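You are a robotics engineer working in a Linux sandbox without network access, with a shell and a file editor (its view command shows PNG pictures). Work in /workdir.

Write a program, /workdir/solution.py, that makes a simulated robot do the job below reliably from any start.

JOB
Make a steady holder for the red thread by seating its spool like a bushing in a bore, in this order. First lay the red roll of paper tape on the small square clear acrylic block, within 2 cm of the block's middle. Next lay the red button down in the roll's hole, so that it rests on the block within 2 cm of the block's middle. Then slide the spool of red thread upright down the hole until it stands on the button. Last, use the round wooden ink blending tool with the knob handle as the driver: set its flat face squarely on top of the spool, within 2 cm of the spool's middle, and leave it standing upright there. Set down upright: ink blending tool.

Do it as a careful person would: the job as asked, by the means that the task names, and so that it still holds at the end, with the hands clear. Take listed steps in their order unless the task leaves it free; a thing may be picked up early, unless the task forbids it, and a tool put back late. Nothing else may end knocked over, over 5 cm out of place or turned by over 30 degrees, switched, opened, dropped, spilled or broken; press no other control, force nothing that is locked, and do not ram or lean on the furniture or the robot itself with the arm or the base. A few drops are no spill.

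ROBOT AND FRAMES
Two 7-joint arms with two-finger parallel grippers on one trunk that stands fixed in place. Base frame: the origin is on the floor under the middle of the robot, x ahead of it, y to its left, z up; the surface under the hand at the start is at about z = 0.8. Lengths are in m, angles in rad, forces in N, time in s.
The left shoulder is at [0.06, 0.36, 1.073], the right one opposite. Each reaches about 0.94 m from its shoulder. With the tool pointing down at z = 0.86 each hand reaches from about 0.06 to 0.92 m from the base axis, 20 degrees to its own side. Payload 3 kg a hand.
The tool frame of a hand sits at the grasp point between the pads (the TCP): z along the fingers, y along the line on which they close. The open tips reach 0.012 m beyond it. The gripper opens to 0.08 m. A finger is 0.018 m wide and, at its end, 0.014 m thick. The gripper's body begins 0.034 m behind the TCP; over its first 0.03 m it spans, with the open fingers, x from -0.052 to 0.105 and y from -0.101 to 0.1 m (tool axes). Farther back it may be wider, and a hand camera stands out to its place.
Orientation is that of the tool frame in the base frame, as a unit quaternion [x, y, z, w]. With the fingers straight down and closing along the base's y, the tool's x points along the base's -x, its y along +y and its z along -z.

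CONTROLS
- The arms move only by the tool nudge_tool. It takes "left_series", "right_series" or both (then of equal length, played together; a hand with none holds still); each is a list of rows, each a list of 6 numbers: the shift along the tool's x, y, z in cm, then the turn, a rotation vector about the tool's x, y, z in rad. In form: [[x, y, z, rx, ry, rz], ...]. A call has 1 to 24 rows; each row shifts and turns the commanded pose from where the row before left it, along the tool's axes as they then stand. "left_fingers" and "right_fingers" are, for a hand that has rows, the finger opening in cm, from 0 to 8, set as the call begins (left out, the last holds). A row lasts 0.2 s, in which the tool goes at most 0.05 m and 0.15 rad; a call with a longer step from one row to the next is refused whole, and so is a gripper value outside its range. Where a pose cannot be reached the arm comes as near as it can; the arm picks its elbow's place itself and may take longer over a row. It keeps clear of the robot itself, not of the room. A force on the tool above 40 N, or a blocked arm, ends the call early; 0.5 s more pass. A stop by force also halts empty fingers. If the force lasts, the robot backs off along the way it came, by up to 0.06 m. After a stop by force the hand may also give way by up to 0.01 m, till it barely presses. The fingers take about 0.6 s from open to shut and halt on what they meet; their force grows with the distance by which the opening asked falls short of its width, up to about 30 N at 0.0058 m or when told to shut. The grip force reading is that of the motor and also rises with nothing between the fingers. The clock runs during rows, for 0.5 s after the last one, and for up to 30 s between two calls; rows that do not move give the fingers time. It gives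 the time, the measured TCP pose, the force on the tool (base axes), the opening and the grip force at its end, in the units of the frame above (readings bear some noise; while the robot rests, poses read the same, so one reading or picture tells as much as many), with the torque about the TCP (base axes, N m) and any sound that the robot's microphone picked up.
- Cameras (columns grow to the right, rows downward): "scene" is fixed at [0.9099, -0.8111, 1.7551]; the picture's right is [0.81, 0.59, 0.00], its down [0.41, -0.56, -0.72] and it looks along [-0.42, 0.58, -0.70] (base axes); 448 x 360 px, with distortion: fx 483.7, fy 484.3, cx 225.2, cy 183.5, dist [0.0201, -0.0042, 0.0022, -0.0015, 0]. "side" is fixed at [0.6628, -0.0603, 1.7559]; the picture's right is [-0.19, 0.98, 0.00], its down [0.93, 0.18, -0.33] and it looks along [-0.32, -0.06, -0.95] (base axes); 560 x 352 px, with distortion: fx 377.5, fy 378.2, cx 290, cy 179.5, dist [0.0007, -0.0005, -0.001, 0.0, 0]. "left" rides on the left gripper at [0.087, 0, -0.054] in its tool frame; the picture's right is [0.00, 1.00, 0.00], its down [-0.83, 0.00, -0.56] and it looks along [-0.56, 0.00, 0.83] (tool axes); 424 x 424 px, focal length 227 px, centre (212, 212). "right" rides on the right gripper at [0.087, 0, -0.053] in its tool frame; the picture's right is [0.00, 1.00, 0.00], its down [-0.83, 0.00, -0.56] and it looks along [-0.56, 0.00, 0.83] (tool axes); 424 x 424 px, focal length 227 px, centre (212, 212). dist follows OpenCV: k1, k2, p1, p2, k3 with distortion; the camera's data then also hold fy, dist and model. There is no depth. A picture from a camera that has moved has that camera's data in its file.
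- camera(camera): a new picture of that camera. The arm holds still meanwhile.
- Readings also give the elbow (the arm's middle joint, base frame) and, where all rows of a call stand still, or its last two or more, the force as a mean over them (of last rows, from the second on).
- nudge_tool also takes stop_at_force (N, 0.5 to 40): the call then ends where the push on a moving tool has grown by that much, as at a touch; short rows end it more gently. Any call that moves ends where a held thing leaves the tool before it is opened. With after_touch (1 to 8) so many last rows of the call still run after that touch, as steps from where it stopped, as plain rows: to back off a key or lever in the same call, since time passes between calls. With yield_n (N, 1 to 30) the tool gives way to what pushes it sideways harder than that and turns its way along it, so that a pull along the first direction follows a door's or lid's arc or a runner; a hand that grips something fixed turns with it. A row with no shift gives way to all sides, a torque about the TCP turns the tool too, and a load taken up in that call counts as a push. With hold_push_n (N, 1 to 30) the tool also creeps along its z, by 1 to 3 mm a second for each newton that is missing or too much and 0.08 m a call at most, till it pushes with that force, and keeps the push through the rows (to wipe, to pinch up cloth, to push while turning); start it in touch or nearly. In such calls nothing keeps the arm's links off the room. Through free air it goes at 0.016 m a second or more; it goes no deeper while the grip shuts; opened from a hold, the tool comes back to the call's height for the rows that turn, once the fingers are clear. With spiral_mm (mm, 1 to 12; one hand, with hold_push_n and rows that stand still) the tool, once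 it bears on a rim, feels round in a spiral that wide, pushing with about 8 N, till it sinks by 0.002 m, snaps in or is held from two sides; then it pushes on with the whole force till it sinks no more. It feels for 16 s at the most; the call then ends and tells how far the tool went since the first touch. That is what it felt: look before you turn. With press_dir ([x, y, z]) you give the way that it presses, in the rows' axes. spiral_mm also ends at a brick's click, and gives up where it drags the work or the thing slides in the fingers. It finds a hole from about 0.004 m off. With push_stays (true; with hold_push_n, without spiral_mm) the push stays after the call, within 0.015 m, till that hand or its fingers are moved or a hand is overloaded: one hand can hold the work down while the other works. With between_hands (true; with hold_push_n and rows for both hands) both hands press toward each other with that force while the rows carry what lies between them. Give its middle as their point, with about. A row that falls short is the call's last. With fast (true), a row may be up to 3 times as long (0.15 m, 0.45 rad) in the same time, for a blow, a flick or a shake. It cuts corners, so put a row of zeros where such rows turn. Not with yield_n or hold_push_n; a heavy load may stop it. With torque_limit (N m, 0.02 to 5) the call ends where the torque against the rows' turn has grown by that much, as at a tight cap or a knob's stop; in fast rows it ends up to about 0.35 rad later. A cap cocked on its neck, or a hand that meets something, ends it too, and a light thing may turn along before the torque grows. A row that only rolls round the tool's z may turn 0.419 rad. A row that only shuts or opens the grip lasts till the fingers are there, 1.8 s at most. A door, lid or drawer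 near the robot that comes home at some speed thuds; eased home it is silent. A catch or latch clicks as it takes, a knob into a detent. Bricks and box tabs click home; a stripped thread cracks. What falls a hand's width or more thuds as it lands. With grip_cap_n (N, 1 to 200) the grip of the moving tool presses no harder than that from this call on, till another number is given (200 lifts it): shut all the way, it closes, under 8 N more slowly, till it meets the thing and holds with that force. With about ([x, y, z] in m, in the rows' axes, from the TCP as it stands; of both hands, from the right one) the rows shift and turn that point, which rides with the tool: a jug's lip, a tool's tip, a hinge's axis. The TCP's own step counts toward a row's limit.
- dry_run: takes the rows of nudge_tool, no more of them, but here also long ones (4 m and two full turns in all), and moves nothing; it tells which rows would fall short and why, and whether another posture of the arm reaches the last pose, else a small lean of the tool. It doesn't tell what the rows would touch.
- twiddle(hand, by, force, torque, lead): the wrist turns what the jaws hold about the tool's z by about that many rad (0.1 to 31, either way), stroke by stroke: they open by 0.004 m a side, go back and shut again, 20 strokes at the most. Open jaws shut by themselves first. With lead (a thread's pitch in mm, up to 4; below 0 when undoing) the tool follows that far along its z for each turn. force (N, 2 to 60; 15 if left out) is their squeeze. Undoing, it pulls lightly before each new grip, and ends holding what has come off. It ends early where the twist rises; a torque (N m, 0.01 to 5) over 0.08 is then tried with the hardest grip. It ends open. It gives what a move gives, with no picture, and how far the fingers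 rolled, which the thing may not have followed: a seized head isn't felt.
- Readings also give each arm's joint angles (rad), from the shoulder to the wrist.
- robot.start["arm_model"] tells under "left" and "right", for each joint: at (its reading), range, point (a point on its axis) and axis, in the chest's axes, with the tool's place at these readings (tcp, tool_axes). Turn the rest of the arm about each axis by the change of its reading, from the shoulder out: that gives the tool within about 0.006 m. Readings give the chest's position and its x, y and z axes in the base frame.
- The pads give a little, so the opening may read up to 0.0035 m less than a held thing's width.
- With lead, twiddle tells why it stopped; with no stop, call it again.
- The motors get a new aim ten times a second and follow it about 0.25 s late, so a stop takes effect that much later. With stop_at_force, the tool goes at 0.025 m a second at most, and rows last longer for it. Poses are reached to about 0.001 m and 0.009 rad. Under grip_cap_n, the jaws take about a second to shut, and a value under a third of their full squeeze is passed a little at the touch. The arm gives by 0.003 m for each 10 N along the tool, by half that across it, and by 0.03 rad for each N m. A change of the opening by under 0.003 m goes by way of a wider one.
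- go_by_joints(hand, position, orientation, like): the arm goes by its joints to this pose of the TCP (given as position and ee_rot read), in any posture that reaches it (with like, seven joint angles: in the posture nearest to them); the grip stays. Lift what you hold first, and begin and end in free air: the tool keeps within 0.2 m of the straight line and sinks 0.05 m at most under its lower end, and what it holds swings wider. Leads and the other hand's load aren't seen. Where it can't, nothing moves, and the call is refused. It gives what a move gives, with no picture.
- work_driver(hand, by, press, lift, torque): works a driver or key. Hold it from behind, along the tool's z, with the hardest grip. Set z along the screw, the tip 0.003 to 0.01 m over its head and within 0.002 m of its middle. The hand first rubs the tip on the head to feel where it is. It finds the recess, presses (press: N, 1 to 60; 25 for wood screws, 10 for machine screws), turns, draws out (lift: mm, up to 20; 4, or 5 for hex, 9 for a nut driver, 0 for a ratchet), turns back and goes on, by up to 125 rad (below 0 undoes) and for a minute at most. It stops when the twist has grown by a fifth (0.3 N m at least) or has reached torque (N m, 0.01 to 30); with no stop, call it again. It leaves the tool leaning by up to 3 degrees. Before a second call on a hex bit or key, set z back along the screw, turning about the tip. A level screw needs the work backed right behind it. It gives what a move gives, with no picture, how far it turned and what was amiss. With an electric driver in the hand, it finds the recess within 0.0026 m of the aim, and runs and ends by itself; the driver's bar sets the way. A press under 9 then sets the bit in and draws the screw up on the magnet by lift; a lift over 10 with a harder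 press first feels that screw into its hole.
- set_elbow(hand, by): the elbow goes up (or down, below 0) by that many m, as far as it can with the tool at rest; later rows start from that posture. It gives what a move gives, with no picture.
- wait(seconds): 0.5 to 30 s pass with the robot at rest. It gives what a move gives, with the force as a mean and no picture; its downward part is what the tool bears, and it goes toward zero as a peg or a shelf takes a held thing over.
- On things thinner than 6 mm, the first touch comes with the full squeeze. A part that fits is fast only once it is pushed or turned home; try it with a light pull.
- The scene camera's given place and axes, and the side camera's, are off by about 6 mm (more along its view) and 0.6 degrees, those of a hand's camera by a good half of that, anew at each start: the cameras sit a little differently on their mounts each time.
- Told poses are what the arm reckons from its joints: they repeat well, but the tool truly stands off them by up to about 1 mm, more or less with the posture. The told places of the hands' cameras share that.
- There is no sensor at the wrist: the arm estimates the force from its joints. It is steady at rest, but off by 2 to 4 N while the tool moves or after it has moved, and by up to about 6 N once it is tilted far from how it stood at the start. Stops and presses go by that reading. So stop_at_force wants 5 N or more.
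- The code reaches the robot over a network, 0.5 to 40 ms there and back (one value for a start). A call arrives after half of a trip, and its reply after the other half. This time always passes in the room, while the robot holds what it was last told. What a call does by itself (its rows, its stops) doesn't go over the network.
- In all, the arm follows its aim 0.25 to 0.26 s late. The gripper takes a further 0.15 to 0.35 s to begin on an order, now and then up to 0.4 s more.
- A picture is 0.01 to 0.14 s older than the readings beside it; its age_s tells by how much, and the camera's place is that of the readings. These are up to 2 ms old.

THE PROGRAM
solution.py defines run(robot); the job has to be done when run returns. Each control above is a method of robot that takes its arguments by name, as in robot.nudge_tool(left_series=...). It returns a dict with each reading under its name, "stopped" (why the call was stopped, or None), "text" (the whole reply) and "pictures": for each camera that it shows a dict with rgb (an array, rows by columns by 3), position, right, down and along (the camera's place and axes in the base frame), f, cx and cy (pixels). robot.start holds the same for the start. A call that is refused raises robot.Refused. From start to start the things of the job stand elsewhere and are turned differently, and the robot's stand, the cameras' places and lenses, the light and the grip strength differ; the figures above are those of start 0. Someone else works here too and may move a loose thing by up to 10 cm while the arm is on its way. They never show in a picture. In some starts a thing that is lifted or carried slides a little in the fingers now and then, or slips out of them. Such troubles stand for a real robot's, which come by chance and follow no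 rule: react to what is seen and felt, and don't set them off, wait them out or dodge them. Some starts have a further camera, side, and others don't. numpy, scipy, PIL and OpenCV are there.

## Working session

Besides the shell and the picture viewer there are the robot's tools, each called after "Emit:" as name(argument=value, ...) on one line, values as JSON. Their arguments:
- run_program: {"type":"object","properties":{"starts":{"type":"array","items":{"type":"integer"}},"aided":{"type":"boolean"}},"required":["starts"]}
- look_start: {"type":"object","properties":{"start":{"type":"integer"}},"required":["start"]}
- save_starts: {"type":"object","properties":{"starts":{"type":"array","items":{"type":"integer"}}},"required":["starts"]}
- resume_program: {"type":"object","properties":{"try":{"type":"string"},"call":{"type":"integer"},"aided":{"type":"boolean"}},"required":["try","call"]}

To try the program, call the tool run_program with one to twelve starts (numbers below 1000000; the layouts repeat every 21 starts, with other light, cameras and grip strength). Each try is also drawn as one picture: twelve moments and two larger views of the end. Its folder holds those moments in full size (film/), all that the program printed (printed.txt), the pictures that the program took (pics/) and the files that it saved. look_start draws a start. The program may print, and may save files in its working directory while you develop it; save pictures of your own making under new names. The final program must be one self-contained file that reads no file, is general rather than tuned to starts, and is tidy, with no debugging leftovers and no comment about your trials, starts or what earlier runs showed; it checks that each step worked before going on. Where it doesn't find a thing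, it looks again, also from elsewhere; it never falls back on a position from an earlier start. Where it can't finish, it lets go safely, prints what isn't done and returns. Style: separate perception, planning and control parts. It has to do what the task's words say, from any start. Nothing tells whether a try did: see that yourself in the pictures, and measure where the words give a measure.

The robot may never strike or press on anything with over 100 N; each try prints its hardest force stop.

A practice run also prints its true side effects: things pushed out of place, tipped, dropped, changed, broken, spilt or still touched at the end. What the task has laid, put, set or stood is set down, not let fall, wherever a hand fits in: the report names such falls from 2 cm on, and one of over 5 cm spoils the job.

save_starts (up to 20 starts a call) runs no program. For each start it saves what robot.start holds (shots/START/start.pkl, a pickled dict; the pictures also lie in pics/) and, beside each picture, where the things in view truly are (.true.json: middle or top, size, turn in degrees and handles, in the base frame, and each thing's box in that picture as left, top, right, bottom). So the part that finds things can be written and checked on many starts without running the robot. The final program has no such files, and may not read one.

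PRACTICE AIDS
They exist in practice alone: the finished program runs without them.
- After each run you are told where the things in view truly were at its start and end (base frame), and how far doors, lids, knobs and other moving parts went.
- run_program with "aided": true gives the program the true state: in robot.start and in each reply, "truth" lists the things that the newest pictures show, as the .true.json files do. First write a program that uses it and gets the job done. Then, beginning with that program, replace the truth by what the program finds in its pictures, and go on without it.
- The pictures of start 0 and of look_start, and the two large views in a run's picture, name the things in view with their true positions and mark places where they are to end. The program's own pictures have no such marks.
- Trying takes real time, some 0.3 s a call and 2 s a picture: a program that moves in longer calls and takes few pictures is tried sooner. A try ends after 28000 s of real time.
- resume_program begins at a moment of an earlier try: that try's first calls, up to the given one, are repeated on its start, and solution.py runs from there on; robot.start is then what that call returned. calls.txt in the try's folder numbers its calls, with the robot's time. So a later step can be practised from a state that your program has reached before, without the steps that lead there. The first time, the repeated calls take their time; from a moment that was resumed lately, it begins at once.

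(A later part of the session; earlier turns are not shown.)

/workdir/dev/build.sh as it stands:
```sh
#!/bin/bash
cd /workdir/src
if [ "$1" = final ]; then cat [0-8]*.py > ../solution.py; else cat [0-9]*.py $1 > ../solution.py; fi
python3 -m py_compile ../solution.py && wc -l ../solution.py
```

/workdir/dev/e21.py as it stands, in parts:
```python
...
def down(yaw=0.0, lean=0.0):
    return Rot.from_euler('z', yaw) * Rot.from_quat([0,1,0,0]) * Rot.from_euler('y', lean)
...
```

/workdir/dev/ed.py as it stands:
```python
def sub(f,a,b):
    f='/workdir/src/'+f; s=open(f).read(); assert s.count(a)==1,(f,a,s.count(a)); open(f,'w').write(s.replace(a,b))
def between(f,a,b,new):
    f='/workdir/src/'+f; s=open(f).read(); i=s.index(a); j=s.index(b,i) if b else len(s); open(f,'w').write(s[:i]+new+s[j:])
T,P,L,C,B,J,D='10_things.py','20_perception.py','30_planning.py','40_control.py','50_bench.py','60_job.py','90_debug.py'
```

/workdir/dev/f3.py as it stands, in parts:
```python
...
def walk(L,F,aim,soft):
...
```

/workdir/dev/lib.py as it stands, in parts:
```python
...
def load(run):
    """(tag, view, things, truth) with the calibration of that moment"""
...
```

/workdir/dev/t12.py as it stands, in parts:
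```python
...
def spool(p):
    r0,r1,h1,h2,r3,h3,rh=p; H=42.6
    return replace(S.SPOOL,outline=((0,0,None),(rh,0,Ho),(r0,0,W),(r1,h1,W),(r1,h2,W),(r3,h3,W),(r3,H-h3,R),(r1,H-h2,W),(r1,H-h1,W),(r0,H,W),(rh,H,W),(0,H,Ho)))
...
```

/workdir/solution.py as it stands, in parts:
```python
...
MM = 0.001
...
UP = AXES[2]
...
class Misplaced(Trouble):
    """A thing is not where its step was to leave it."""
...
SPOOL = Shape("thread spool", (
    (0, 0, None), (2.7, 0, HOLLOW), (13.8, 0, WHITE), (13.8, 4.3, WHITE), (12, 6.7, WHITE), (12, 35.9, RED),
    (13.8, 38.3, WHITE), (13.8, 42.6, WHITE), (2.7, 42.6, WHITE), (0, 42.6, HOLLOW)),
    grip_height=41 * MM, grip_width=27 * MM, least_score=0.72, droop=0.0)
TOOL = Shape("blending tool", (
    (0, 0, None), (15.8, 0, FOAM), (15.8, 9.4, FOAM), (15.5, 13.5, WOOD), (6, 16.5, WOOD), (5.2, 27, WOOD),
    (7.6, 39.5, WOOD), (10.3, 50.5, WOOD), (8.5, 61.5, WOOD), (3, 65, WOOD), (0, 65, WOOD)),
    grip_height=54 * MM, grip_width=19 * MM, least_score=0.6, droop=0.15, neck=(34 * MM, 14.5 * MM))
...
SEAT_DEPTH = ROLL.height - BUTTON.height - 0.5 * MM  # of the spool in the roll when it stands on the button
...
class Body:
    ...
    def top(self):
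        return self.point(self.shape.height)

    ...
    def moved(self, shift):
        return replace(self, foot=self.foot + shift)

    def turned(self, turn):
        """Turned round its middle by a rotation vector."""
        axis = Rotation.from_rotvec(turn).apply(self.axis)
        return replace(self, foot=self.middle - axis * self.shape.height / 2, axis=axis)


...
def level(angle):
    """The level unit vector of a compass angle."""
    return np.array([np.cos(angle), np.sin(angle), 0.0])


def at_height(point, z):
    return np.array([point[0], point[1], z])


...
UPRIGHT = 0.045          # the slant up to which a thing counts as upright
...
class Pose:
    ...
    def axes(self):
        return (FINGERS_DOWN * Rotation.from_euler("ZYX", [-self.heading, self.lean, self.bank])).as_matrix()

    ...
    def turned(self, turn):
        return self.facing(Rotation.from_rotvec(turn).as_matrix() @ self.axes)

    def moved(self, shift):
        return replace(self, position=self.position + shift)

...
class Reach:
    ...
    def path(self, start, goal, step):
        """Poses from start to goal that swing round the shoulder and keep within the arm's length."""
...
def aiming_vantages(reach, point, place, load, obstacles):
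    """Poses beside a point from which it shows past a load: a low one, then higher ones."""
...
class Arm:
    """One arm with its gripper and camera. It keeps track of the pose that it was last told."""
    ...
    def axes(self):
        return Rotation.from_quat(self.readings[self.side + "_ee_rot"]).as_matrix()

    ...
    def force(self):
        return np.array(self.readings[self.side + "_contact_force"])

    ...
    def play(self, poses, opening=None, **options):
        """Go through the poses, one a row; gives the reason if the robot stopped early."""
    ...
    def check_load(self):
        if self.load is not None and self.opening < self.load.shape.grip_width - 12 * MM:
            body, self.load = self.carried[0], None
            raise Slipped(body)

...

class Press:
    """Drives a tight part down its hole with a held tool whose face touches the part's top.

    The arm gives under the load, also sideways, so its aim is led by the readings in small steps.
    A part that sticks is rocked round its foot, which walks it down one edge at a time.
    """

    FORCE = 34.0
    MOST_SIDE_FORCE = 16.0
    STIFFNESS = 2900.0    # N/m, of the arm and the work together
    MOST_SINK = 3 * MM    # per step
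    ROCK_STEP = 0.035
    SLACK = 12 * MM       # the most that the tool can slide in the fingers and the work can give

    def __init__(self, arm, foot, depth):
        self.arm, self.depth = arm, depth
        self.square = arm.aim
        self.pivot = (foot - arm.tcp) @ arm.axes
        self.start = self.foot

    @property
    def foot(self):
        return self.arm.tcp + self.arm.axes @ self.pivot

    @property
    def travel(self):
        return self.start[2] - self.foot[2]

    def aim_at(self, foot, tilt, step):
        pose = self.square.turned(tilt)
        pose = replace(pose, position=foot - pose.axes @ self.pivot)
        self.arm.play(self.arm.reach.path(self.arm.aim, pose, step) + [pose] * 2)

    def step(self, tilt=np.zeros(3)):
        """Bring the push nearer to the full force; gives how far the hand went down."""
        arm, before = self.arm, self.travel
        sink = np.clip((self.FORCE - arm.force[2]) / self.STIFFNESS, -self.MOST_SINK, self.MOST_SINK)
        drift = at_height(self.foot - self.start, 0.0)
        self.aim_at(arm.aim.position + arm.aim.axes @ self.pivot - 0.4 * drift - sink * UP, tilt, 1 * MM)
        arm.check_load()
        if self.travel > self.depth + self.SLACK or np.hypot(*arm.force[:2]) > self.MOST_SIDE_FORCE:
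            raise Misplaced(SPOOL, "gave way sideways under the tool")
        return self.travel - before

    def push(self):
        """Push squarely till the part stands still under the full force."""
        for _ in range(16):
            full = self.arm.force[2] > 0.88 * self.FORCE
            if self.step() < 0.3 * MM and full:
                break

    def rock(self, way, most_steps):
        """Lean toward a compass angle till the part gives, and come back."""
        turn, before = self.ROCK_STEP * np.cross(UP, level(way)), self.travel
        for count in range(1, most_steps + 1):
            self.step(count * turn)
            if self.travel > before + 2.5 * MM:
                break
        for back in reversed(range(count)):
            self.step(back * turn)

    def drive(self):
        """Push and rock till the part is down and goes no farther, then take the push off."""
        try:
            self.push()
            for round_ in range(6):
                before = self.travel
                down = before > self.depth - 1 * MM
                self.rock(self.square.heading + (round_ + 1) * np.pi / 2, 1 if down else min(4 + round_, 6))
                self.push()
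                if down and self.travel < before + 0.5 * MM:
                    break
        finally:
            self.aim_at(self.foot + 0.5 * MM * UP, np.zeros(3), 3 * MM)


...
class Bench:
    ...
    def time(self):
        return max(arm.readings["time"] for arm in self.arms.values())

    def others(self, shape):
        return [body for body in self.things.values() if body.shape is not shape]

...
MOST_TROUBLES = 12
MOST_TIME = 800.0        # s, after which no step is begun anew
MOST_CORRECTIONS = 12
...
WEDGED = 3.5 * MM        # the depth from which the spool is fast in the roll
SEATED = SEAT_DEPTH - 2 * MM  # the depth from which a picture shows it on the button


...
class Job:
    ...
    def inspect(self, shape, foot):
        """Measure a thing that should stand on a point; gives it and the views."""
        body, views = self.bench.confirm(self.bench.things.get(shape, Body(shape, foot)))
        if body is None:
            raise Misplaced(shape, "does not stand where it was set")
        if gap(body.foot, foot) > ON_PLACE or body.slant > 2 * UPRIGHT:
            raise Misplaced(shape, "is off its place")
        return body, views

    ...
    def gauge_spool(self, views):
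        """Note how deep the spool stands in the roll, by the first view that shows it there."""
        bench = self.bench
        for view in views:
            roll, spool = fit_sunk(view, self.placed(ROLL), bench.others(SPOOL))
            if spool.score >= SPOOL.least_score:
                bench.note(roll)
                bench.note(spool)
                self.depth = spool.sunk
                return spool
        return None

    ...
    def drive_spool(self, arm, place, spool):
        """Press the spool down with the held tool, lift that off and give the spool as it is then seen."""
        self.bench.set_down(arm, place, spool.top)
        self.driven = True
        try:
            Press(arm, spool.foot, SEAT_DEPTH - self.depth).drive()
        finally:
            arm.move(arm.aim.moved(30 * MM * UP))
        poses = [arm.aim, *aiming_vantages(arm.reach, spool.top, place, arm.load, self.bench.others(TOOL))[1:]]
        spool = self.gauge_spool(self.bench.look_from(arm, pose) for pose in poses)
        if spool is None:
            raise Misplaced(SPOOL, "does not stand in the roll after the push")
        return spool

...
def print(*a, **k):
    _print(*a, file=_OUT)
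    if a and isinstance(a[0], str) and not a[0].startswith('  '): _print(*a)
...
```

```bash
cd /workdir; mkdir -p dev/src_v7; cp src/* dev/src_v7/; cd dev; python3 - <<'EOF'
from ed import *
between(C,'class Press:',None,'''class Press:
    """Drives the spool down the roll's tight hole with a held tool whose face touches its top.

    The arm gives under the load, also sideways, so its aim is led by the readings in small steps.
    A spool that sticks is rocked round its foot, which walks it down one edge at a time. The push is
    slightly canted throughout: the flange then enters more easily, and when the spool springs back
    from the button it does not lift the whole roll off the block.
    """

    FORCE = 34.0
    MOST_SIDE_FORCE = 16.0
    STIFFNESS = 2900.0    # N/m, of the arm and the work together
    MOST_SINK = 3 * MM    # per step
    CANT = 0.052
    ROCK_STEP = 0.035
    SLIDE = 2.5 * MM      # the least that a newly gripped tool slides up before it bears against the palm
    SLACK = 12 * MM       # the most that it can slide and the work can give

    def __init__(self, arm, foot, depth):
        self.arm, self.depth = arm, depth
        self.across = arm.aim.heading + np.pi / 2  # the compass angle along which the fingers close
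        self.canted = arm.aim.turned(self.CANT * np.cross(UP, level(self.across)))
        self.pivot = (foot - arm.tcp) @ arm.axes
        self.start = self.foot

    @property
    def foot(self):
        return self.arm.tcp + self.arm.axes @ self.pivot

    @property
    def travel(self):
        return self.start[2] - self.foot[2]

    def aim_at(self, foot, tilt, step):
        pose = self.canted.turned(tilt)
        pose = replace(pose, position=foot - pose.axes @ self.pivot)
        self.arm.play(self.arm.reach.path(self.arm.aim, pose, step) + [pose] * 2)

    def step(self, tilt=np.zeros(3)):
        """Bring the push nearer to the full force; gives how far the hand went down."""
        arm, before = self.arm, self.travel
        sink = np.clip((self.FORCE - arm.force[2]) / self.STIFFNESS, -self.MOST_SINK, self.MOST_SINK)
        drift = at_height(self.foot - self.start, 0.0)
        self.aim_at(arm.aim.position + arm.aim.axes @ self.pivot - 0.4 * drift - sink * UP, tilt, 1 * MM)
        arm.check_load()
        if self.travel > self.depth + self.SLACK or np.hypot(*arm.force[:2]) > self.MOST_SIDE_FORCE:
            raise Misplaced(SPOOL, "gave way sideways under the tool")
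        return self.travel - before

    def push(self):
        """Push till the spool stands still under the full force."""
        for _ in range(24):
            full = self.arm.force[2] > 0.88 * self.FORCE
            if self.step() < 0.3 * MM and full:
                break

    def rock(self, way, most_steps):
        """Lean toward a compass angle till the spool gives, and come back."""
        turn, before = self.ROCK_STEP * np.cross(UP, level(way)), self.travel
        for count in range(1, most_steps + 1):
            self.step(count * turn)
            if self.travel > before + 2.5 * MM:
                break
        for back in reversed(range(count)):
            self.step(back * turn)

    def drive(self):
        """Push and rock till the spool is down and goes no farther, then take the push off."""
        try:
            self.push()
            for round_ in range(6):
                before = self.travel
                if before > self.depth + self.SLIDE:
                    break
                nearly_down = before > self.depth - 1 * MM
                self.rock(self.across + round_ * np.pi / 2, 1 if nearly_down else min(3 + round_, 6))
                self.push()
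                if nearly_down and self.travel < before + 0.5 * MM:
                    break
        finally:
            self.aim_at(self.foot + 0.5 * MM * UP, np.zeros(3), 3 * MM)
''')
sub(J,'MOST_TIME = 800.0        # s','MOST_TIME = 1000.0       # s')
sub(J,'''SEATED = SEAT_DEPTH - 2 * MM  # the depth from which a picture shows it on the button
''','''SEATED = SEAT_DEPTH - 3 * MM  # the depth from which a picture shows it on the button
GAUGE_SCORE = 0.82       # the least match of a picture from which that depth is read
MOST_SLANT = 0.12        # of a thing that stands where it was set
''')
sub(J,'body.slant > 2 * UPRIGHT:\n            raise Misplaced(shape, "is off its place")','body.slant > MOST_SLANT:\n            raise Misplaced(shape, "is off its place")')
sub(J,'if spool.score >= SPOOL.least_score:','if spool.score >= GAUGE_SCORE:')
sub(J,'''        poses = [arm.aim, *aiming_vantages(arm.reach, spool.top, place, arm.load, self.bench.others(TOOL))[1:]]
''','''        above = replace(place, position=arm.aim.position)
        poses = [above.moved(aside * place.axes[:, 1]) for aside in (0.0, 40 * MM, -40 * MM)]
''')
EOF
cd ..; dev/build.sh final; python3 - <<'EOF'
import ast,re
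s=open('/workdir/solution.py').read(); print(max(len(l) for l in s.splitlines()))
t=ast.parse(s)
names=[n.name for n in ast.walk(t) if isinstance(n,(ast.FunctionDef,ast.ClassDef))]+[x.id for n in ast.walk(t) if isinstance(n,ast.Assign) for x in n.targets if isinstance(x,ast.Name) and x.id.isupper()]
print([n for n in set(names) if len(re.findall(r'\b'+n+r'\b',s))<2])
import sys; sys.path.insert(0,'/workdir'); import solution as S, pickle, numpy as np
from scipy.spatial.transform import Rotation as Ro
class Rb:
    Refused=RuntimeError
    def __init__(s):
        s.start=pickle.load(open('/workdir/shots/0/start.pkl','rb')); s.p=np.array(s.start['right_position']); s.R=Ro.from_quat(s.start['right_ee_rot']); s.z0=s.p[2]; s.z=s.z0; s.n=0
    def nudge_tool(s,right_series,**k):
        for r in right_series: s.p=s.p+s.R.apply(np.array(r[:3])/100); s.R=s.R*Ro.from_rotvec(r[3:])
        s.z=max(s.z0-0.015,min(s.z,s.p[2]+29/3000)); F=max(0,(s.z-s.p[2])*3000); s.n+=1
        return dict(s.start,right_position=[s.p[0],s.p[1],max(s.z,s.p[2])],right_ee_rot=s.R.as_quat(),right_contact_force=[0,0,F],stopped=None)
r=Rb(); a=S.Arm(r,'right'); p=S.Press(a,a.tcp-0.077*S.UP,S.SEAT_DEPTH); p.drive(); print(r.n,p.travel,a.aim,a.force)
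EOF
sed -n '/def gauge_spool/,/def check_tool/p' solution.py; head -8 solution.py
```

```text
1865 ../solution.py
120
['run']
14 0.01439591945598706 Pose(position=array([ 0.5032   , -0.3082978,  1.0868   ]), heading=np.float64(0.0), lean=np.float64(0.0), bank=np.float64(0.052)) [0 0 0]
    def gauge_spool(self, views):
        """Note how deep the spool stands in the roll, by the first view that shows it there."""
        bench = self.bench
        for view in views:
            roll, spool = fit_sunk(view, self.placed(ROLL), bench.others(SPOOL))
            if spool.score >= GAUGE_SCORE:
                bench.note(roll)
                bench.note(spool)
                self.depth = spool.sunk
                return spool
        return None

    def check_spool(self):
        bench = self.bench
        if self.driven and self.gauge_spool(bench.views_round(self.placed(ROLL).top)) and self.depth >= WEDGED:
            return
        self.depth = 0.0
        spool, views = self.inspect(SPOOL, self.placed(ROLL).top)
        roll, spool = fit_stack(views, self.placed(ROLL), spool)
        bench.note(roll)
        bench.note(spool)
        if gap(spool.foot, roll.foot) > 1.2 * MM or spool.slant > UPRIGHT:
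            raise Misplaced(SPOOL, "does not stand upright in the middle of the roll's hole")
        self.depth = max(0.0, roll.top[2] - spool.foot[2])

    def drive_spool(self, arm, place, spool):
        """Press the spool down with the held tool, lift that off and give the spool as it is then seen."""
        self.bench.set_down(arm, place, spool.top)
        self.driven = True
        try:
            Press(arm, spool.foot, SEAT_DEPTH - self.depth).drive()
        finally:
            arm.move(arm.aim.moved(30 * MM * UP))
        above = replace(place, position=arm.aim.position)
        poses = [above.moved(aside * place.axes[:, 1]) for aside in (0.0, 40 * MM, -40 * MM)]
        spool = self.gauge_spool(self.bench.look_from(arm, pose) for pose in poses)
        if spool is None:
            raise Misplaced(SPOOL, "does not stand in the roll after the push")
        return spool

    def stand_tool(self):
        """Drive the spool home onto the button, then leave the tool standing on it."""
        arm, place, spool = self.fetch_for(TOOL, SPOOL)
        for _ in range(MOST_DRIVES):
            if self.depth < SEATED:
                spool = self.drive_spool(arm, place, spool)
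        self.bench.release(arm, self.bench.set_down(arm, place, spool.top))

    def check_tool(self):
"""Build a thread holder: tape roll on the acrylic block, button in its hole, spool, blending tool.

Parts: the things (known shapes), perception (pictures to places), planning (places to hand poses),
control (hand poses to robot calls) and the job (the steps, their checks and their retries).
Lengths are in m, angles in rad and forces in N, all in the base frame unless said otherwise.
"""
from contextlib import suppress
from dataclasses import dataclass, field, replace
```

```bash
cd /workdir && wc -l solution.py && python3 -m py_compile solution.py && echo ok
```

```text
1865 solution.py
ok
```

Emit:
run_program(starts=[155,156,157,158,159,160,161,162,163,164])

```text
start 155: the program ran to its end; ended at 311 s after 165 calls; force stops 0; side effects: none; picture: runs/070_start155/film.png
truly, at the start (base frame, m): red paper tape roll middle [0.478, -0.038, 0.807], turned -151.0 degrees; small acrylic block middle [0.612, -0.008, 0.809], turned -75.0 degrees; button middle [0.444, -0.302, 0.802], turned 157.0 degrees; thread spool middle [0.444, 0.068, 0.821], turned -31.0 degrees; ink blending tool middle [0.381, -0.065, 0.832], turned 173.0 degrees; large acrylic block middle [0.555, 0.275, 0.806], turned -82.0 degrees; cream note card middle [0.655, 0.275, 0.8], turned -87.0 degrees; blue ink pad lid middle [0.755, 0.275, 0.812], turned -95.0 degrees; blue ink pad middle [0.755, 0.275, 0.807], turned -95.0 degrees; small silver snowflake middle [0.669, 0.033, 0.804], turned -67.0 degrees; white background card middle [0.57, 0.4, 0.8], turned -94.0 degrees; noel stamp middle [0.735, 0.37, 0.813], turned -100.0 degrees; silver sparkle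 pen middle [0.564, -0.368, 0.806], turned 95.0 degrees; medium silver snowflake middle [0.627, 0.002, 0.804], turned -88.0 degrees; gold sparkle pen middle [0.601, -0.372, 0.806], turned 98.0 degrees; teal sparkle pen middle [0.527, -0.365, 0.806], turned 92.0 degrees
truly, at the end (base frame, m): red paper tape roll middle [0.613, -0.009, 0.822], turned -127.0 degrees; small acrylic block middle [0.612, -0.008, 0.809], turned -75.0 degrees; button middle [0.615, -0.009, 0.816], turned 92.0 degrees; thread spool middle [0.613, -0.009, 0.839], turned -118.0 degrees; ink blending tool middle [0.613, -0.008, 0.893], turned 101.0 degrees; die press crank middle [0.647, -0.645, 0.926], turned to 0.0 degrees (shut 0.0, open 1440.0); gold glitter card middle [0.545, -0.63, 0.8], turned -86.0 degrees; medium snowflake die middle [0.545, -0.525, 0.8], turned -90.0 degrees; fine-tip glue bottle middle [0.455, -0.4, 0.812], turned -90.0 degrees; red square card middle [0.545, -0.735, 0.8], turned -93.0 degrees; glue nozzle middle [0.495, -0.4, 0.812], turned -90.0 degrees; teal pen cap middle [0.529, -0.42, 0.806], turned 92.0 degrees; silver pen cap middle [0.569, -0.424, 0.806], turned 95.0 degrees
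truly, parts that move: third advent drawer slides from 0 (shut) to 92 (open) mm: 0 at the start, 0 to 0 on the way, 0 at the end; die press crank turns from 0 (shut) to 1440 (open) degrees: 0 at the start, 0 to 0 on the way, 0 at the end
The thread holder is built.

start 156: the program ran to its end; ended at 327 s after 175 calls; force stops 0; side effects: none; picture: runs/070_start156/film.png
truly, at the start (base frame, m): red paper tape roll middle [0.386, -0.15, 0.807], turned 68.0 degrees; small acrylic block middle [0.612, -0.108, 0.809], turned -75.0 degrees; button middle [0.475, -0.349, 0.802], turned -122.0 degrees; thread spool middle [0.399, 0.083, 0.821], turned 161.0 degrees; ink blending tool middle [0.316, 0.11, 0.832], turned -61.0 degrees; button middle [0.455, -0.3, 0.802], turned -90.0 degrees; large acrylic block middle [0.555, 0.175, 0.806], turned -82.0 degrees; teal sparkle pen middle [0.527, -0.464, 0.806], turned 92.0 degrees; silver sparkle pen middle [0.564, -0.468, 0.806], turned 95.0 degrees; cream note card middle [0.655, 0.175, 0.8], turned -87.0 degrees; medium silver snowflake middle [0.627, -0.097, 0.804], turned -88.0 degrees; glue nozzle middle [0.495, -0.5, 0.812], turned -90.0 degrees; gold sparkle pen middle [0.601, -0.472, 0.806], turned 98.0 degrees; fine-tip glue bottle middle [0.455, -0.5, 0.812], turned -90.0 degrees; wax picker middle [0.635, -0.447, 0.804], turned -3.0 degrees; large silver snowflake middle [0.684, -0.134, 0.804], turned -33.0 degrees
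truly, at the end (base frame, m): red paper tape roll middle [0.615, -0.109, 0.822], turned -3.0 degrees; small acrylic block middle [0.614, -0.108, 0.809], turned -74.0 degrees; button middle [0.614, -0.109, 0.816], turned -9.0 degrees; thread spool middle [0.615, -0.109, 0.839], turned 132.0 degrees; ink blending tool middle [0.615, -0.109, 0.893], turned -6.0 degrees; fine-tip glue bottle middle [0.455, -0.5, 0.812], turned -90.0 degrees; glue nozzle middle [0.495, -0.5, 0.812], turned -90.0 degrees; art brush middle [0.515, 0.52, 0.805], turned -88.0 degrees; teal pen cap middle [0.529, -0.52, 0.806], turned 92.0 degrees; medium snowflake die middle [0.545, -0.625, 0.8], turned -90.0 degrees; die press crank middle [0.647, -0.745, 0.926], turned to 0.0 degrees (shut 0.0, open 1440.0); gold glitter card middle [0.545, -0.73, 0.8], turned -86.0 degrees; silver pen cap middle [0.569, -0.524, 0.806], turned 95.0 degrees; teal sparkle pen middle [0.527, -0.464, 0.806], turned 92.0 degrees; powdered gift tag middle [0.6, 0.6, 0.8], turned -96.0 degrees; silver sparkle pen middle [0.564, -0.468, 0.806], turned 95.0 degrees
truly, parts that move: star punch button slides from 0 (shut) to 8 (open) mm: -0 at the start, -0 to -0 on the way, -0 at the end; second advent drawer slides from 0 (shut) to 92 (open) mm: 0 at the start, 0 to 0 on the way, 0 at the end; die press crank turns from 0 (shut) to 1440 (open) degrees: 0 at the start, 0 to 0 on the way, 0 at the end
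The thread holder is built.

start 157: the program ran to its end; ended at 322 s after 168 calls; force stops 0; side effects: none; picture: runs/070_start157/film.png
truly, at the start (base frame, m): red paper tape roll middle [0.312, -0.089, 0.807], turned 141.0 degrees; small acrylic block middle [0.612, -0.008, 0.809], turned -75.0 degrees; button middle [0.375, -0.008, 0.802], turned -165.0 degrees; thread spool middle [0.413, 0.167, 0.821], turned -76.0 degrees; ink blending tool middle [0.42, 0.32, 0.832], turned 46.0 degrees; large acrylic block middle [0.555, 0.275, 0.806], turned -82.0 degrees; white background card middle [0.57, 0.4, 0.8], turned -94.0 degrees; large silver snowflake middle [0.684, -0.034, 0.804], turned -33.0 degrees; medium silver snowflake middle [0.627, 0.003, 0.804], turned -88.0 degrees; white card panel middle [0.668, -0.005, 0.804], turned -129.0 degrees; grid paper pad middle [0.674, -0.011, 0.802], turned -90.0 degrees; button middle [0.455, -0.2, 0.802], turned -90.0 degrees; aqua snowflake middle [0.782, -0.178, 0.817], turned -77.0 degrees; small silver snowflake middle [0.669, 0.033, 0.804], turned -67.0 degrees; scratched cutting plate middle [0.801, -0.157, 0.814], turned -96.0 degrees; practice card middle [0.806, -0.143, 0.816], turned -100.0 degrees
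truly, at the end (base frame, m): red paper tape roll middle [0.612, -0.009, 0.822], turned 76.0 degrees; small acrylic block middle [0.612, -0.007, 0.809], turned -75.0 degrees; button middle [0.614, -0.008, 0.816], turned 91.0 degrees; thread spool middle [0.612, -0.009, 0.839], turned -167.0 degrees; ink blending tool middle [0.608, -0.012, 0.893], turned -79.0 degrees; die press crank middle [0.647, -0.645, 0.926], turned to 0.0 degrees (shut 0.0, open 1440.0); gold glitter card middle [0.545, -0.63, 0.8], turned -86.0 degrees; medium snowflake die middle [0.545, -0.525, 0.8], turned -90.0 degrees; fine-tip glue bottle middle [0.455, -0.4, 0.812], turned -90.0 degrees; red square card middle [0.545, -0.735, 0.8], turned -93.0 degrees; glue nozzle middle [0.495, -0.4, 0.812], turned -90.0 degrees; teal pen cap middle [0.529, -0.42, 0.806], turned 92.0 degrees; silver pen cap middle [0.569, -0.424, 0.806], turned 95.0 degrees
truly, parts that move: third advent drawer slides from 0 (shut) to 92 (open) mm: 0 at the start, 0 to 0 on the way, 0 at the end; die press crank turns from 0 (shut) to 1440 (open) degrees: 0 at the start, 0 to 0 on the way, 0 at the end
The thread holder is built.

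start 158: the program ran to its end; ended at 373 s after 203 calls; force stops 0; side effects: none; picture: runs/070_start158/film.png
truly, at the start (base frame, m): red paper tape roll middle [0.453, -0.152, 0.807], turned 178.0 degrees; small acrylic block middle [0.662, -0.008, 0.809], turned -75.0 degrees; button middle [0.529, -0.237, 0.802], turned 15.0 degrees; thread spool middle [0.47, 0.342, 0.821], turned -110.0 degrees; ink blending tool middle [0.499, 0.271, 0.832], turned -133.0 degrees; large acrylic block middle [0.605, 0.275, 0.806], turned -82.0 degrees; white background card middle [0.62, 0.4, 0.8], turned -94.0 degrees; button middle [0.505, -0.2, 0.802], turned -90.0 degrees; cream note card middle [0.705, 0.275, 0.8], turned -87.0 degrees; medium silver snowflake middle [0.677, 0.003, 0.804], turned -88.0 degrees; teal sparkle pen middle [0.577, -0.364, 0.806], turned 92.0 degrees; silver sparkle pen middle [0.614, -0.368, 0.806], turned 95.0 degrees; large silver snowflake middle [0.734, -0.034, 0.804], turned -33.0 degrees; art brush middle [0.565, 0.62, 0.805], turned -88.0 degrees; white card panel middle [0.718, -0.005, 0.804], turned -129.0 degrees; grid paper pad middle [0.724, -0.011, 0.802], turned -90.0 degrees
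truly, at the end (base frame, m): red paper tape roll middle [0.663, -0.009, 0.822], turned 93.0 degrees; small acrylic block middle [0.662, -0.008, 0.809], turned -75.0 degrees; button middle [0.663, -0.009, 0.816], turned -69.0 degrees; thread spool middle [0.663, -0.009, 0.839], turned -168.0 degrees; ink blending tool middle [0.661, -0.01, 0.893], turned 121.0 degrees; fine-tip glue bottle middle [0.505, -0.4, 0.812], turned -90.0 degrees; gold glitter card middle [0.595, -0.63, 0.8], turned -86.0 degrees; die press crank middle [0.697, -0.645, 0.926], turned to 0.0 degrees (shut 0.0, open 1440.0); medium snowflake die middle [0.595, -0.525, 0.8], turned -90.0 degrees; red square card middle [0.595, -0.735, 0.8], turned -93.0 degrees; glue nozzle middle [0.545, -0.4, 0.812], turned -90.0 degrees; teal pen cap middle [0.579, -0.42, 0.806], turned 92.0 degrees
truly, parts that move: star punch button slides from 0 (shut) to 8 (open) mm: -0 at the start, -0 to -0 on the way, -0 at the end; die press crank turns from 0 (shut) to 1440 (open) degrees: 0 at the start, 0 to 0 on the way, 0 at the end
The thread holder is built.

start 159: the program ran to its end; ended at 301 s after 163 calls; force stops 0; side effects: none; picture: runs/070_start159/film.png
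truly, at the start (base frame, m): red paper tape roll middle [0.351, -0.222, 0.807], turned -99.0 degrees; small acrylic block middle [0.612, -0.058, 0.809], turned -75.0 degrees; button middle [0.469, -0.198, 0.802], turned 61.0 degrees; thread spool middle [0.352, 0.154, 0.821], turned 98.0 degrees; ink blending tool middle [0.474, 0.296, 0.832], turned 38.0 degrees; button middle [0.455, -0.25, 0.802], turned -90.0 degrees; white background card middle [0.57, 0.35, 0.8], turned -94.0 degrees; medium silver snowflake middle [0.627, -0.048, 0.804], turned -88.0 degrees; noel stamp middle [0.735, 0.32, 0.813], turned -100.0 degrees; large silver snowflake middle [0.684, -0.084, 0.804], turned -33.0 degrees; white card panel middle [0.668, -0.055, 0.804], turned -129.0 degrees; grid paper pad middle [0.674, -0.061, 0.802], turned -90.0 degrees; large acrylic block middle [0.555, 0.225, 0.806], turned -82.0 degrees; cream note card middle [0.655, 0.225, 0.8], turned -87.0 degrees; small silver snowflake middle [0.669, -0.017, 0.804], turned -67.0 degrees; star punch button middle [0.785, 0.465, 0.838], slid to -0.0 (shut 0.0, open 0.008)
truly, at the end (base frame, m): red paper tape roll middle [0.613, -0.062, 0.822], turned -165.0 degrees; small acrylic block middle [0.612, -0.058, 0.809], turned -75.0 degrees; button middle [0.614, -0.061, 0.816], turned -13.0 degrees; thread spool middle [0.613, -0.062, 0.839], turned 6.0 degrees; ink blending tool middle [0.613, -0.061, 0.893], turned -82.0 degrees; art brush middle [0.515, 0.57, 0.805], turned -88.0 degrees; fine-tip glue bottle middle [0.455, -0.45, 0.812], turned -90.0 degrees; die press crank middle [0.647, -0.695, 0.926], turned to 0.0 degrees (shut 0.0, open 1440.0); glue nozzle middle [0.495, -0.45, 0.812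], turned -90.0 degrees; medium snowflake die middle [0.545, -0.575, 0.8], turned -90.0 degrees; gold glitter card middle [0.545, -0.68, 0.8], turned -86.0 degrees; teal pen cap middle [0.529, -0.47, 0.806], turned 92.0 degrees; red square card middle [0.545, -0.785, 0.8], turned -93.0 degrees; silver pen cap middle [0.569, -0.474, 0.806], turned 95.0 degrees; teal sparkle pen middle [0.527, -0.415, 0.806], turned 92.0 degrees; gold pen cap middle [0.608, -0.477, 0.806], turned 98.0 degrees
truly, parts that move: star punch button slides from 0 (shut) to 8 (open) mm: -0 at the start, -0 to -0 on the way, -0 at the end; third advent drawer slides from 0 (shut) to 92 (open) mm: 0 at the start, 0 to 0 on the way, 0 at the end; second advent drawer slides from 0 (shut) to 92 (open) mm: 0 at the start, 0 to 0 on the way, 0 at the end; die press crank turns from 0 (shut) to 1440 (open) degrees: 0 at the start, 0 to 0 on the way, 0 at the end
The thread holder is built.

start 160: the program ran to its end; ended at 347 s after 185 calls; force stops 1, the hardest at 40 N; side effects: none; picture: runs/070_start160/film.png
truly, at the start (base frame, m): red paper tape roll middle [0.415, -0.08, 0.807], turned 54.0 degrees; small acrylic block middle [0.712, -0.058, 0.809], turned -75.0 degrees; button middle [0.368, -0.225, 0.802], turned 15.0 degrees; thread spool middle [0.477, 0.347, 0.821], turned 139.0 degrees; ink blending tool middle [0.449, 0.15, 0.832], turned 44.0 degrees; button middle [0.555, -0.25, 0.802], turned -90.0 degrees; medium silver snowflake middle [0.727, -0.047, 0.804], turned -88.0 degrees; white background card middle [0.67, 0.35, 0.8], turned -94.0 degrees; large acrylic block middle [0.655, 0.225, 0.806], turned -82.0 degrees; white card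 panel middle [0.768, -0.055, 0.804], turned -129.0 degrees; grid paper pad middle [0.774, -0.061, 0.802], turned -90.0 degrees; small silver snowflake middle [0.769, -0.017, 0.804], turned -67.0 degrees; large silver snowflake middle [0.784, -0.084, 0.804], turned -33.0 degrees; cream note card middle [0.755, 0.225, 0.8], turned -87.0 degrees; art brush middle [0.615, 0.57, 0.805], turned -88.0 degrees; noel stamp middle [0.835, 0.32, 0.813], turned -100.0 degrees
truly, at the end (base frame, m): red paper tape roll middle [0.717, -0.057, 0.822], turned 114.0 degrees; small acrylic block middle [0.714, -0.057, 0.809], turned -75.0 degrees; button middle [0.716, -0.059, 0.816], turned 83.0 degrees; thread spool middle [0.717, -0.057, 0.839], turned 15.0 degrees; ink blending tool middle [0.717, -0.056, 0.893], turned 106.0 degrees; fine-tip glue bottle middle [0.555, -0.45, 0.812], turned -90.0 degrees; art brush middle [0.615, 0.57, 0.805], turned -88.0 degrees; glue nozzle middle [0.595, -0.45, 0.812], turned -90.0 degrees; medium snowflake die middle [0.645, -0.575, 0.8], turned -90.0 degrees
truly, parts that move: star punch button slides from 0 (shut) to 8 (open) mm: -0 at the start, -0 to -0 on the way, -0 at the end
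The thread holder is built.

start 161: the program ran to its end; ended at 369 s after 198 calls; force stops 0; side effects: none; picture: runs/070_start161/film.png
truly, at the start (base frame, m): red paper tape roll middle [0.37, -0.2, 0.807], turned -168.0 degrees; small acrylic block middle [0.612, -0.008, 0.809], turned -75.0 degrees; button middle [0.462, -0.336, 0.802], turned 15.0 degrees; thread spool middle [0.496, 0.062, 0.821], turned 2.0 degrees; ink blending tool middle [0.383, 0.068, 0.832], turned -7.0 degrees; gold sparkle pen middle [0.601, -0.372, 0.806], turned 98.0 degrees; silver sparkle pen middle [0.564, -0.368, 0.806], turned 95.0 degrees; wax picker middle [0.635, -0.347, 0.804], turned -3.0 degrees; teal sparkle pen middle [0.527, -0.364, 0.806], turned 92.0 degrees; silver pen cap middle [0.569, -0.424, 0.806], turned 95.0 degrees; gold pen cap middle [0.608, -0.427, 0.806], turned 98.0 degrees; teal pen cap middle [0.529, -0.42, 0.806], turned 92.0 degrees; glue nozzle middle [0.495, -0.4, 0.812], turned -90.0 degrees; large acrylic block middle [0.555, 0.275, 0.806], turned -82.0 degrees; fine-tip glue bottle middle [0.455, -0.4, 0.812], turned -90.0 degrees; die press bed middle [0.775, -0.496, 0.841], slid to 0.0 (shut 0.0, open 0.22)
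truly, at the end (base frame, m): red paper tape roll middle [0.615, -0.009, 0.822], turned 127.0 degrees; small acrylic block middle [0.614, -0.007, 0.809], turned -75.0 degrees; button middle [0.614, -0.01, 0.816], turned 132.0 degrees; thread spool middle [0.615, -0.009, 0.839], turned -8.0 degrees; ink blending tool middle [0.616, -0.009, 0.893], turned 59.0 degrees; art brush middle [0.515, 0.62, 0.805], turned -88.0 degrees; die press crank middle [0.647, -0.645, 0.926], turned to 0.0 degrees (shut 0.0, open 1440.0); gold glitter card middle [0.545, -0.63, 0.8], turned -86.0 degrees; medium snowflake die middle [0.545, -0.525, 0.8], turned -90.0 degrees; fine-tip glue bottle middle [0.455, -0.4, 0.812], turned -90.0 degrees; red square card middle [0.545, -0.735, 0.8], turned -93.0 degrees; glue nozzle middle [0.495, -0.4, 0.812], turned -90.0 degrees; teal pen cap middle [0.529, -0.42, 0.806], turned 92.0 degrees; silver pen cap middle [0.569, -0.424, 0.806], turned 95.0 degrees
truly, parts that move: die press bed slides from 0 (shut) to 220 (open) mm: 0 at the start, 0 to 0 on the way, 0 at the end; third advent drawer slides from 0 (shut) to 92 (open) mm: 0 at the start, 0 to 0 on the way, 0 at the end; die press crank turns from 0 (shut) to 1440 (open) degrees: 0 at the start, 0 to 0 on the way, 0 at the end
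The thread holder is built.

start 162: the program ran to its end; ended at 308 s after 162 calls; force stops 0; side effects: none; picture: runs/070_start162/film.png
truly, at the start (base frame, m): red paper tape roll middle [0.454, 0.029, 0.807], turned -105.0 degrees; small acrylic block middle [0.612, -0.058, 0.809], turned -75.0 degrees; button middle [0.36, -0.348, 0.802], turned 28.0 degrees; thread spool middle [0.493, -0.03, 0.821], turned 8.0 degrees; ink blending tool middle [0.381, -0.029, 0.832], turned 6.0 degrees; large acrylic block middle [0.555, 0.225, 0.806], turned -82.0 degrees; cream note card middle [0.655, 0.225, 0.8], turned -87.0 degrees; teal sparkle pen middle [0.527, -0.414, 0.806], turned 92.0 degrees; silver sparkle pen middle [0.564, -0.418, 0.806], turned 95.0 degrees; gold sparkle pen middle [0.601, -0.422, 0.806], turned 98.0 degrees; glue nozzle middle [0.495, -0.45, 0.812], turned -90.0 degrees; button middle [0.455, -0.25, 0.802], turned -90.0 degrees; wax picker middle [0.635, -0.397, 0.804], turned -3.0 degrees; fine-tip glue bottle middle [0.455, -0.45, 0.812], turned -90.0 degrees; teal pen cap middle [0.529, -0.47, 0.806], turned 92.0 degrees; blue ink pad lid middle [0.755, 0.225, 0.812], turned -95.0 degrees
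truly, at the end (base frame, m): red paper tape roll middle [0.612, -0.059, 0.822], turned -135.0 degrees; small acrylic block middle [0.611, -0.058, 0.809], turned -75.0 degrees; button middle [0.613, -0.06, 0.816], turned -31.0 degrees; thread spool middle [0.612, -0.059, 0.839], turned 18.0 degrees; ink blending tool middle [0.612, -0.058, 0.893], turned -67.0 degrees; art brush middle [0.515, 0.57, 0.805], turned -88.0 degrees; fine-tip glue bottle middle [0.455, -0.45, 0.812], turned -90.0 degrees; die press crank middle [0.647, -0.695, 0.926], turned to 0.0 degrees (shut 0.0, open 1440.0); glue nozzle middle [0.495, -0.45, 0.812], turned -90.0 degrees; medium snowflake die middle [0.545, -0.575, 0.8], turned -90.0 degrees; gold glitter card middle [0.545, -0.68, 0.8], turned -86.0 degrees; teal pen cap middle [0.529, -0.47, 0.806], turned 92.0 degrees; red square card middle [0.545, -0.785, 0.8], turned -93.0 degrees; silver pen cap middle [0.569, -0.474, 0.806], turned 95.0 degrees; teal sparkle pen middle [0.527, -0.414, 0.806], turned 92.0 degrees; gold pen cap middle [0.608, -0.477, 0.806], turned 98.0 degrees
truly, parts that move: third advent drawer slides from 0 (shut) to 92 (open) mm: 0 at the start, 0 to 0 on the way, 0 at the end; second advent drawer slides from 0 (shut) to 92 (open) mm: 0 at the start, 0 to 0 on the way, 0 at the end; die press crank turns from 0 (shut) to 1440 (open) degrees: 0 at the start, 0 to 0 on the way, 0 at the end
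The thread holder is built.

start 163: the program ran to its end; ended at 323 s after 170 calls; force stops 0; side effects: none; picture: runs/070_start163/film.png
truly, at the start (base frame, m): red paper tape roll middle [0.505, -0.232, 0.807], turned -39.0 degrees; small acrylic block middle [0.712, -0.008, 0.809], turned -75.0 degrees; button middle [0.53, -0.014, 0.802], turned -26.0 degrees; thread spool middle [0.598, 0.409, 0.821], turned -162.0 degrees; ink blending tool middle [0.483, 0.14, 0.832], turned -137.0 degrees; white background card middle [0.67, 0.4, 0.8], turned -94.0 degrees; large acrylic block middle [0.655, 0.275, 0.806], turned -82.0 degrees; art brush middle [0.615, 0.62, 0.805], turned -88.0 degrees; button middle [0.555, -0.2, 0.802], turned -90.0 degrees; cream note card middle [0.755, 0.275, 0.8], turned -87.0 degrees; noel stamp middle [0.835, 0.37, 0.813], turned -100.0 degrees; medium silver snowflake middle [0.727, 0.003, 0.804], turned -88.0 degrees; powdered gift tag middle [0.7, 0.7, 0.8], turned -96.0 degrees; star punch button middle [0.885, 0.515, 0.838], slid to -0.0 (shut 0.0, open 0.008); blue ink pad lid middle [0.855, 0.275, 0.812], turned -95.0 degrees; blue ink pad middle [0.855, 0.275, 0.807], turned -95.0 degrees
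truly, at the end (base frame, m): red paper tape roll middle [0.708, -0.011, 0.822], turned -103.0 degrees; small acrylic block middle [0.71, -0.008, 0.809], turned -74.0 degrees; button middle [0.711, -0.011, 0.816], turned -107.0 degrees; thread spool middle [0.709, -0.011, 0.839], turned 68.0 degrees; ink blending tool middle [0.708, -0.011, 0.893], turned 129.0 degrees; art brush middle [0.615, 0.62, 0.805], turned -88.0 degrees; fine-tip glue bottle middle [0.555, -0.4, 0.812], turned -90.0 degrees; gold glitter card middle [0.645, -0.63, 0.8], turned -86.0 degrees
truly, parts that move: star punch button slides from 0 (shut) to 8 (open) mm: -0 at the start, -0 to -0 on the way, -0 at the end
The thread holder is built.

start 164: the program ran to its end; ended at 449 s after 224 calls; force stops 0; side effects: none; picture: runs/070_start164/film.png
truly, at the start (base frame, m): red paper tape roll middle [0.462, -0.198, 0.807], turned 77.0 degrees; small acrylic block middle [0.612, -0.058, 0.809], turned -75.0 degrees; button middle [0.282, -0.089, 0.802], turned 174.0 degrees; thread spool middle [0.353, 0.146, 0.821], turned 20.0 degrees; ink blending tool middle [0.426, 0.223, 0.832], turned 118.0 degrees; white background card middle [0.57, 0.35, 0.8], turned -94.0 degrees; large acrylic block middle [0.555, 0.225, 0.806], turned -82.0 degrees; noel stamp middle [0.735, 0.32, 0.813], turned -100.0 degrees; cream note card middle [0.655, 0.225, 0.8], turned -87.0 degrees; blue ink pad lid middle [0.755, 0.225, 0.812], turned -95.0 degrees; button middle [0.455, -0.25, 0.802], turned -90.0 degrees; star punch button middle [0.785, 0.465, 0.838], slid to -0.0 (shut 0.0, open 0.008); blue ink pad middle [0.755, 0.225, 0.807], turned -95.0 degrees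; joy stamp middle [0.8, 0.325, 0.813], turned -84.0 degrees; art brush middle [0.515, 0.57, 0.805], turned -88.0 degrees; star punch middle [0.789, 0.465, 0.817], turned -90.0 degrees
truly, at the end (base frame, m): red paper tape roll middle [0.61, -0.061, 0.822], turned 1.0 degrees; small acrylic block middle [0.61, -0.058, 0.809], turned -76.0 degrees; button middle [0.612, -0.062, 0.816], turned 110.0 degrees; thread spool middle [0.61, -0.061, 0.839], turned -8.0 degrees; ink blending tool middle [0.611, -0.059, 0.893], turned 8.0 degrees; fine-tip glue bottle middle [0.455, -0.45, 0.812], turned -90.0 degrees; art brush middle [0.515, 0.57, 0.805], turned -88.0 degrees; die press crank middle [0.647, -0.695, 0.926], turned to 0.0 degrees (shut 0.0, open 1440.0); glue nozzle middle [0.495, -0.45, 0.812], turned -90.0 degrees; medium snowflake die middle [0.545, -0.575, 0.8], turned -90.0 degrees; gold glitter card middle [0.545, -0.68, 0.8], turned -86.0 degrees; teal pen cap middle [0.529, -0.47, 0.806], turned 92.0 degrees; red square card middle [0.545, -0.785, 0.8], turned -93.0 degrees; silver pen cap middle [0.569, -0.474, 0.806], turned 95.0 degrees; teal sparkle pen middle [0.527, -0.415, 0.806], turned 92.0 degrees; gold pen cap middle [0.608, -0.477, 0.806], turned 98.0 degrees
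truly, parts that move: star punch button slides from 0 (shut) to 8 (open) mm: -0 at the start, -0 to -0 on the way, -0 at the end; third advent drawer slides from 0 (shut) to 92 (open) mm: 0 at the start, 0 to 0 on the way, 0 at the end; second advent drawer slides from 0 (shut) to 92 (open) mm: 0 at the start, 0 to 0 on the way, 0 at the end; die press crank turns from 0 (shut) to 1440 (open) degrees: 0 at the start, 0 to 0 on the way, 0 at the end
Trouble: the thread spool slipped out of the fingers
The thread holder is built.
```

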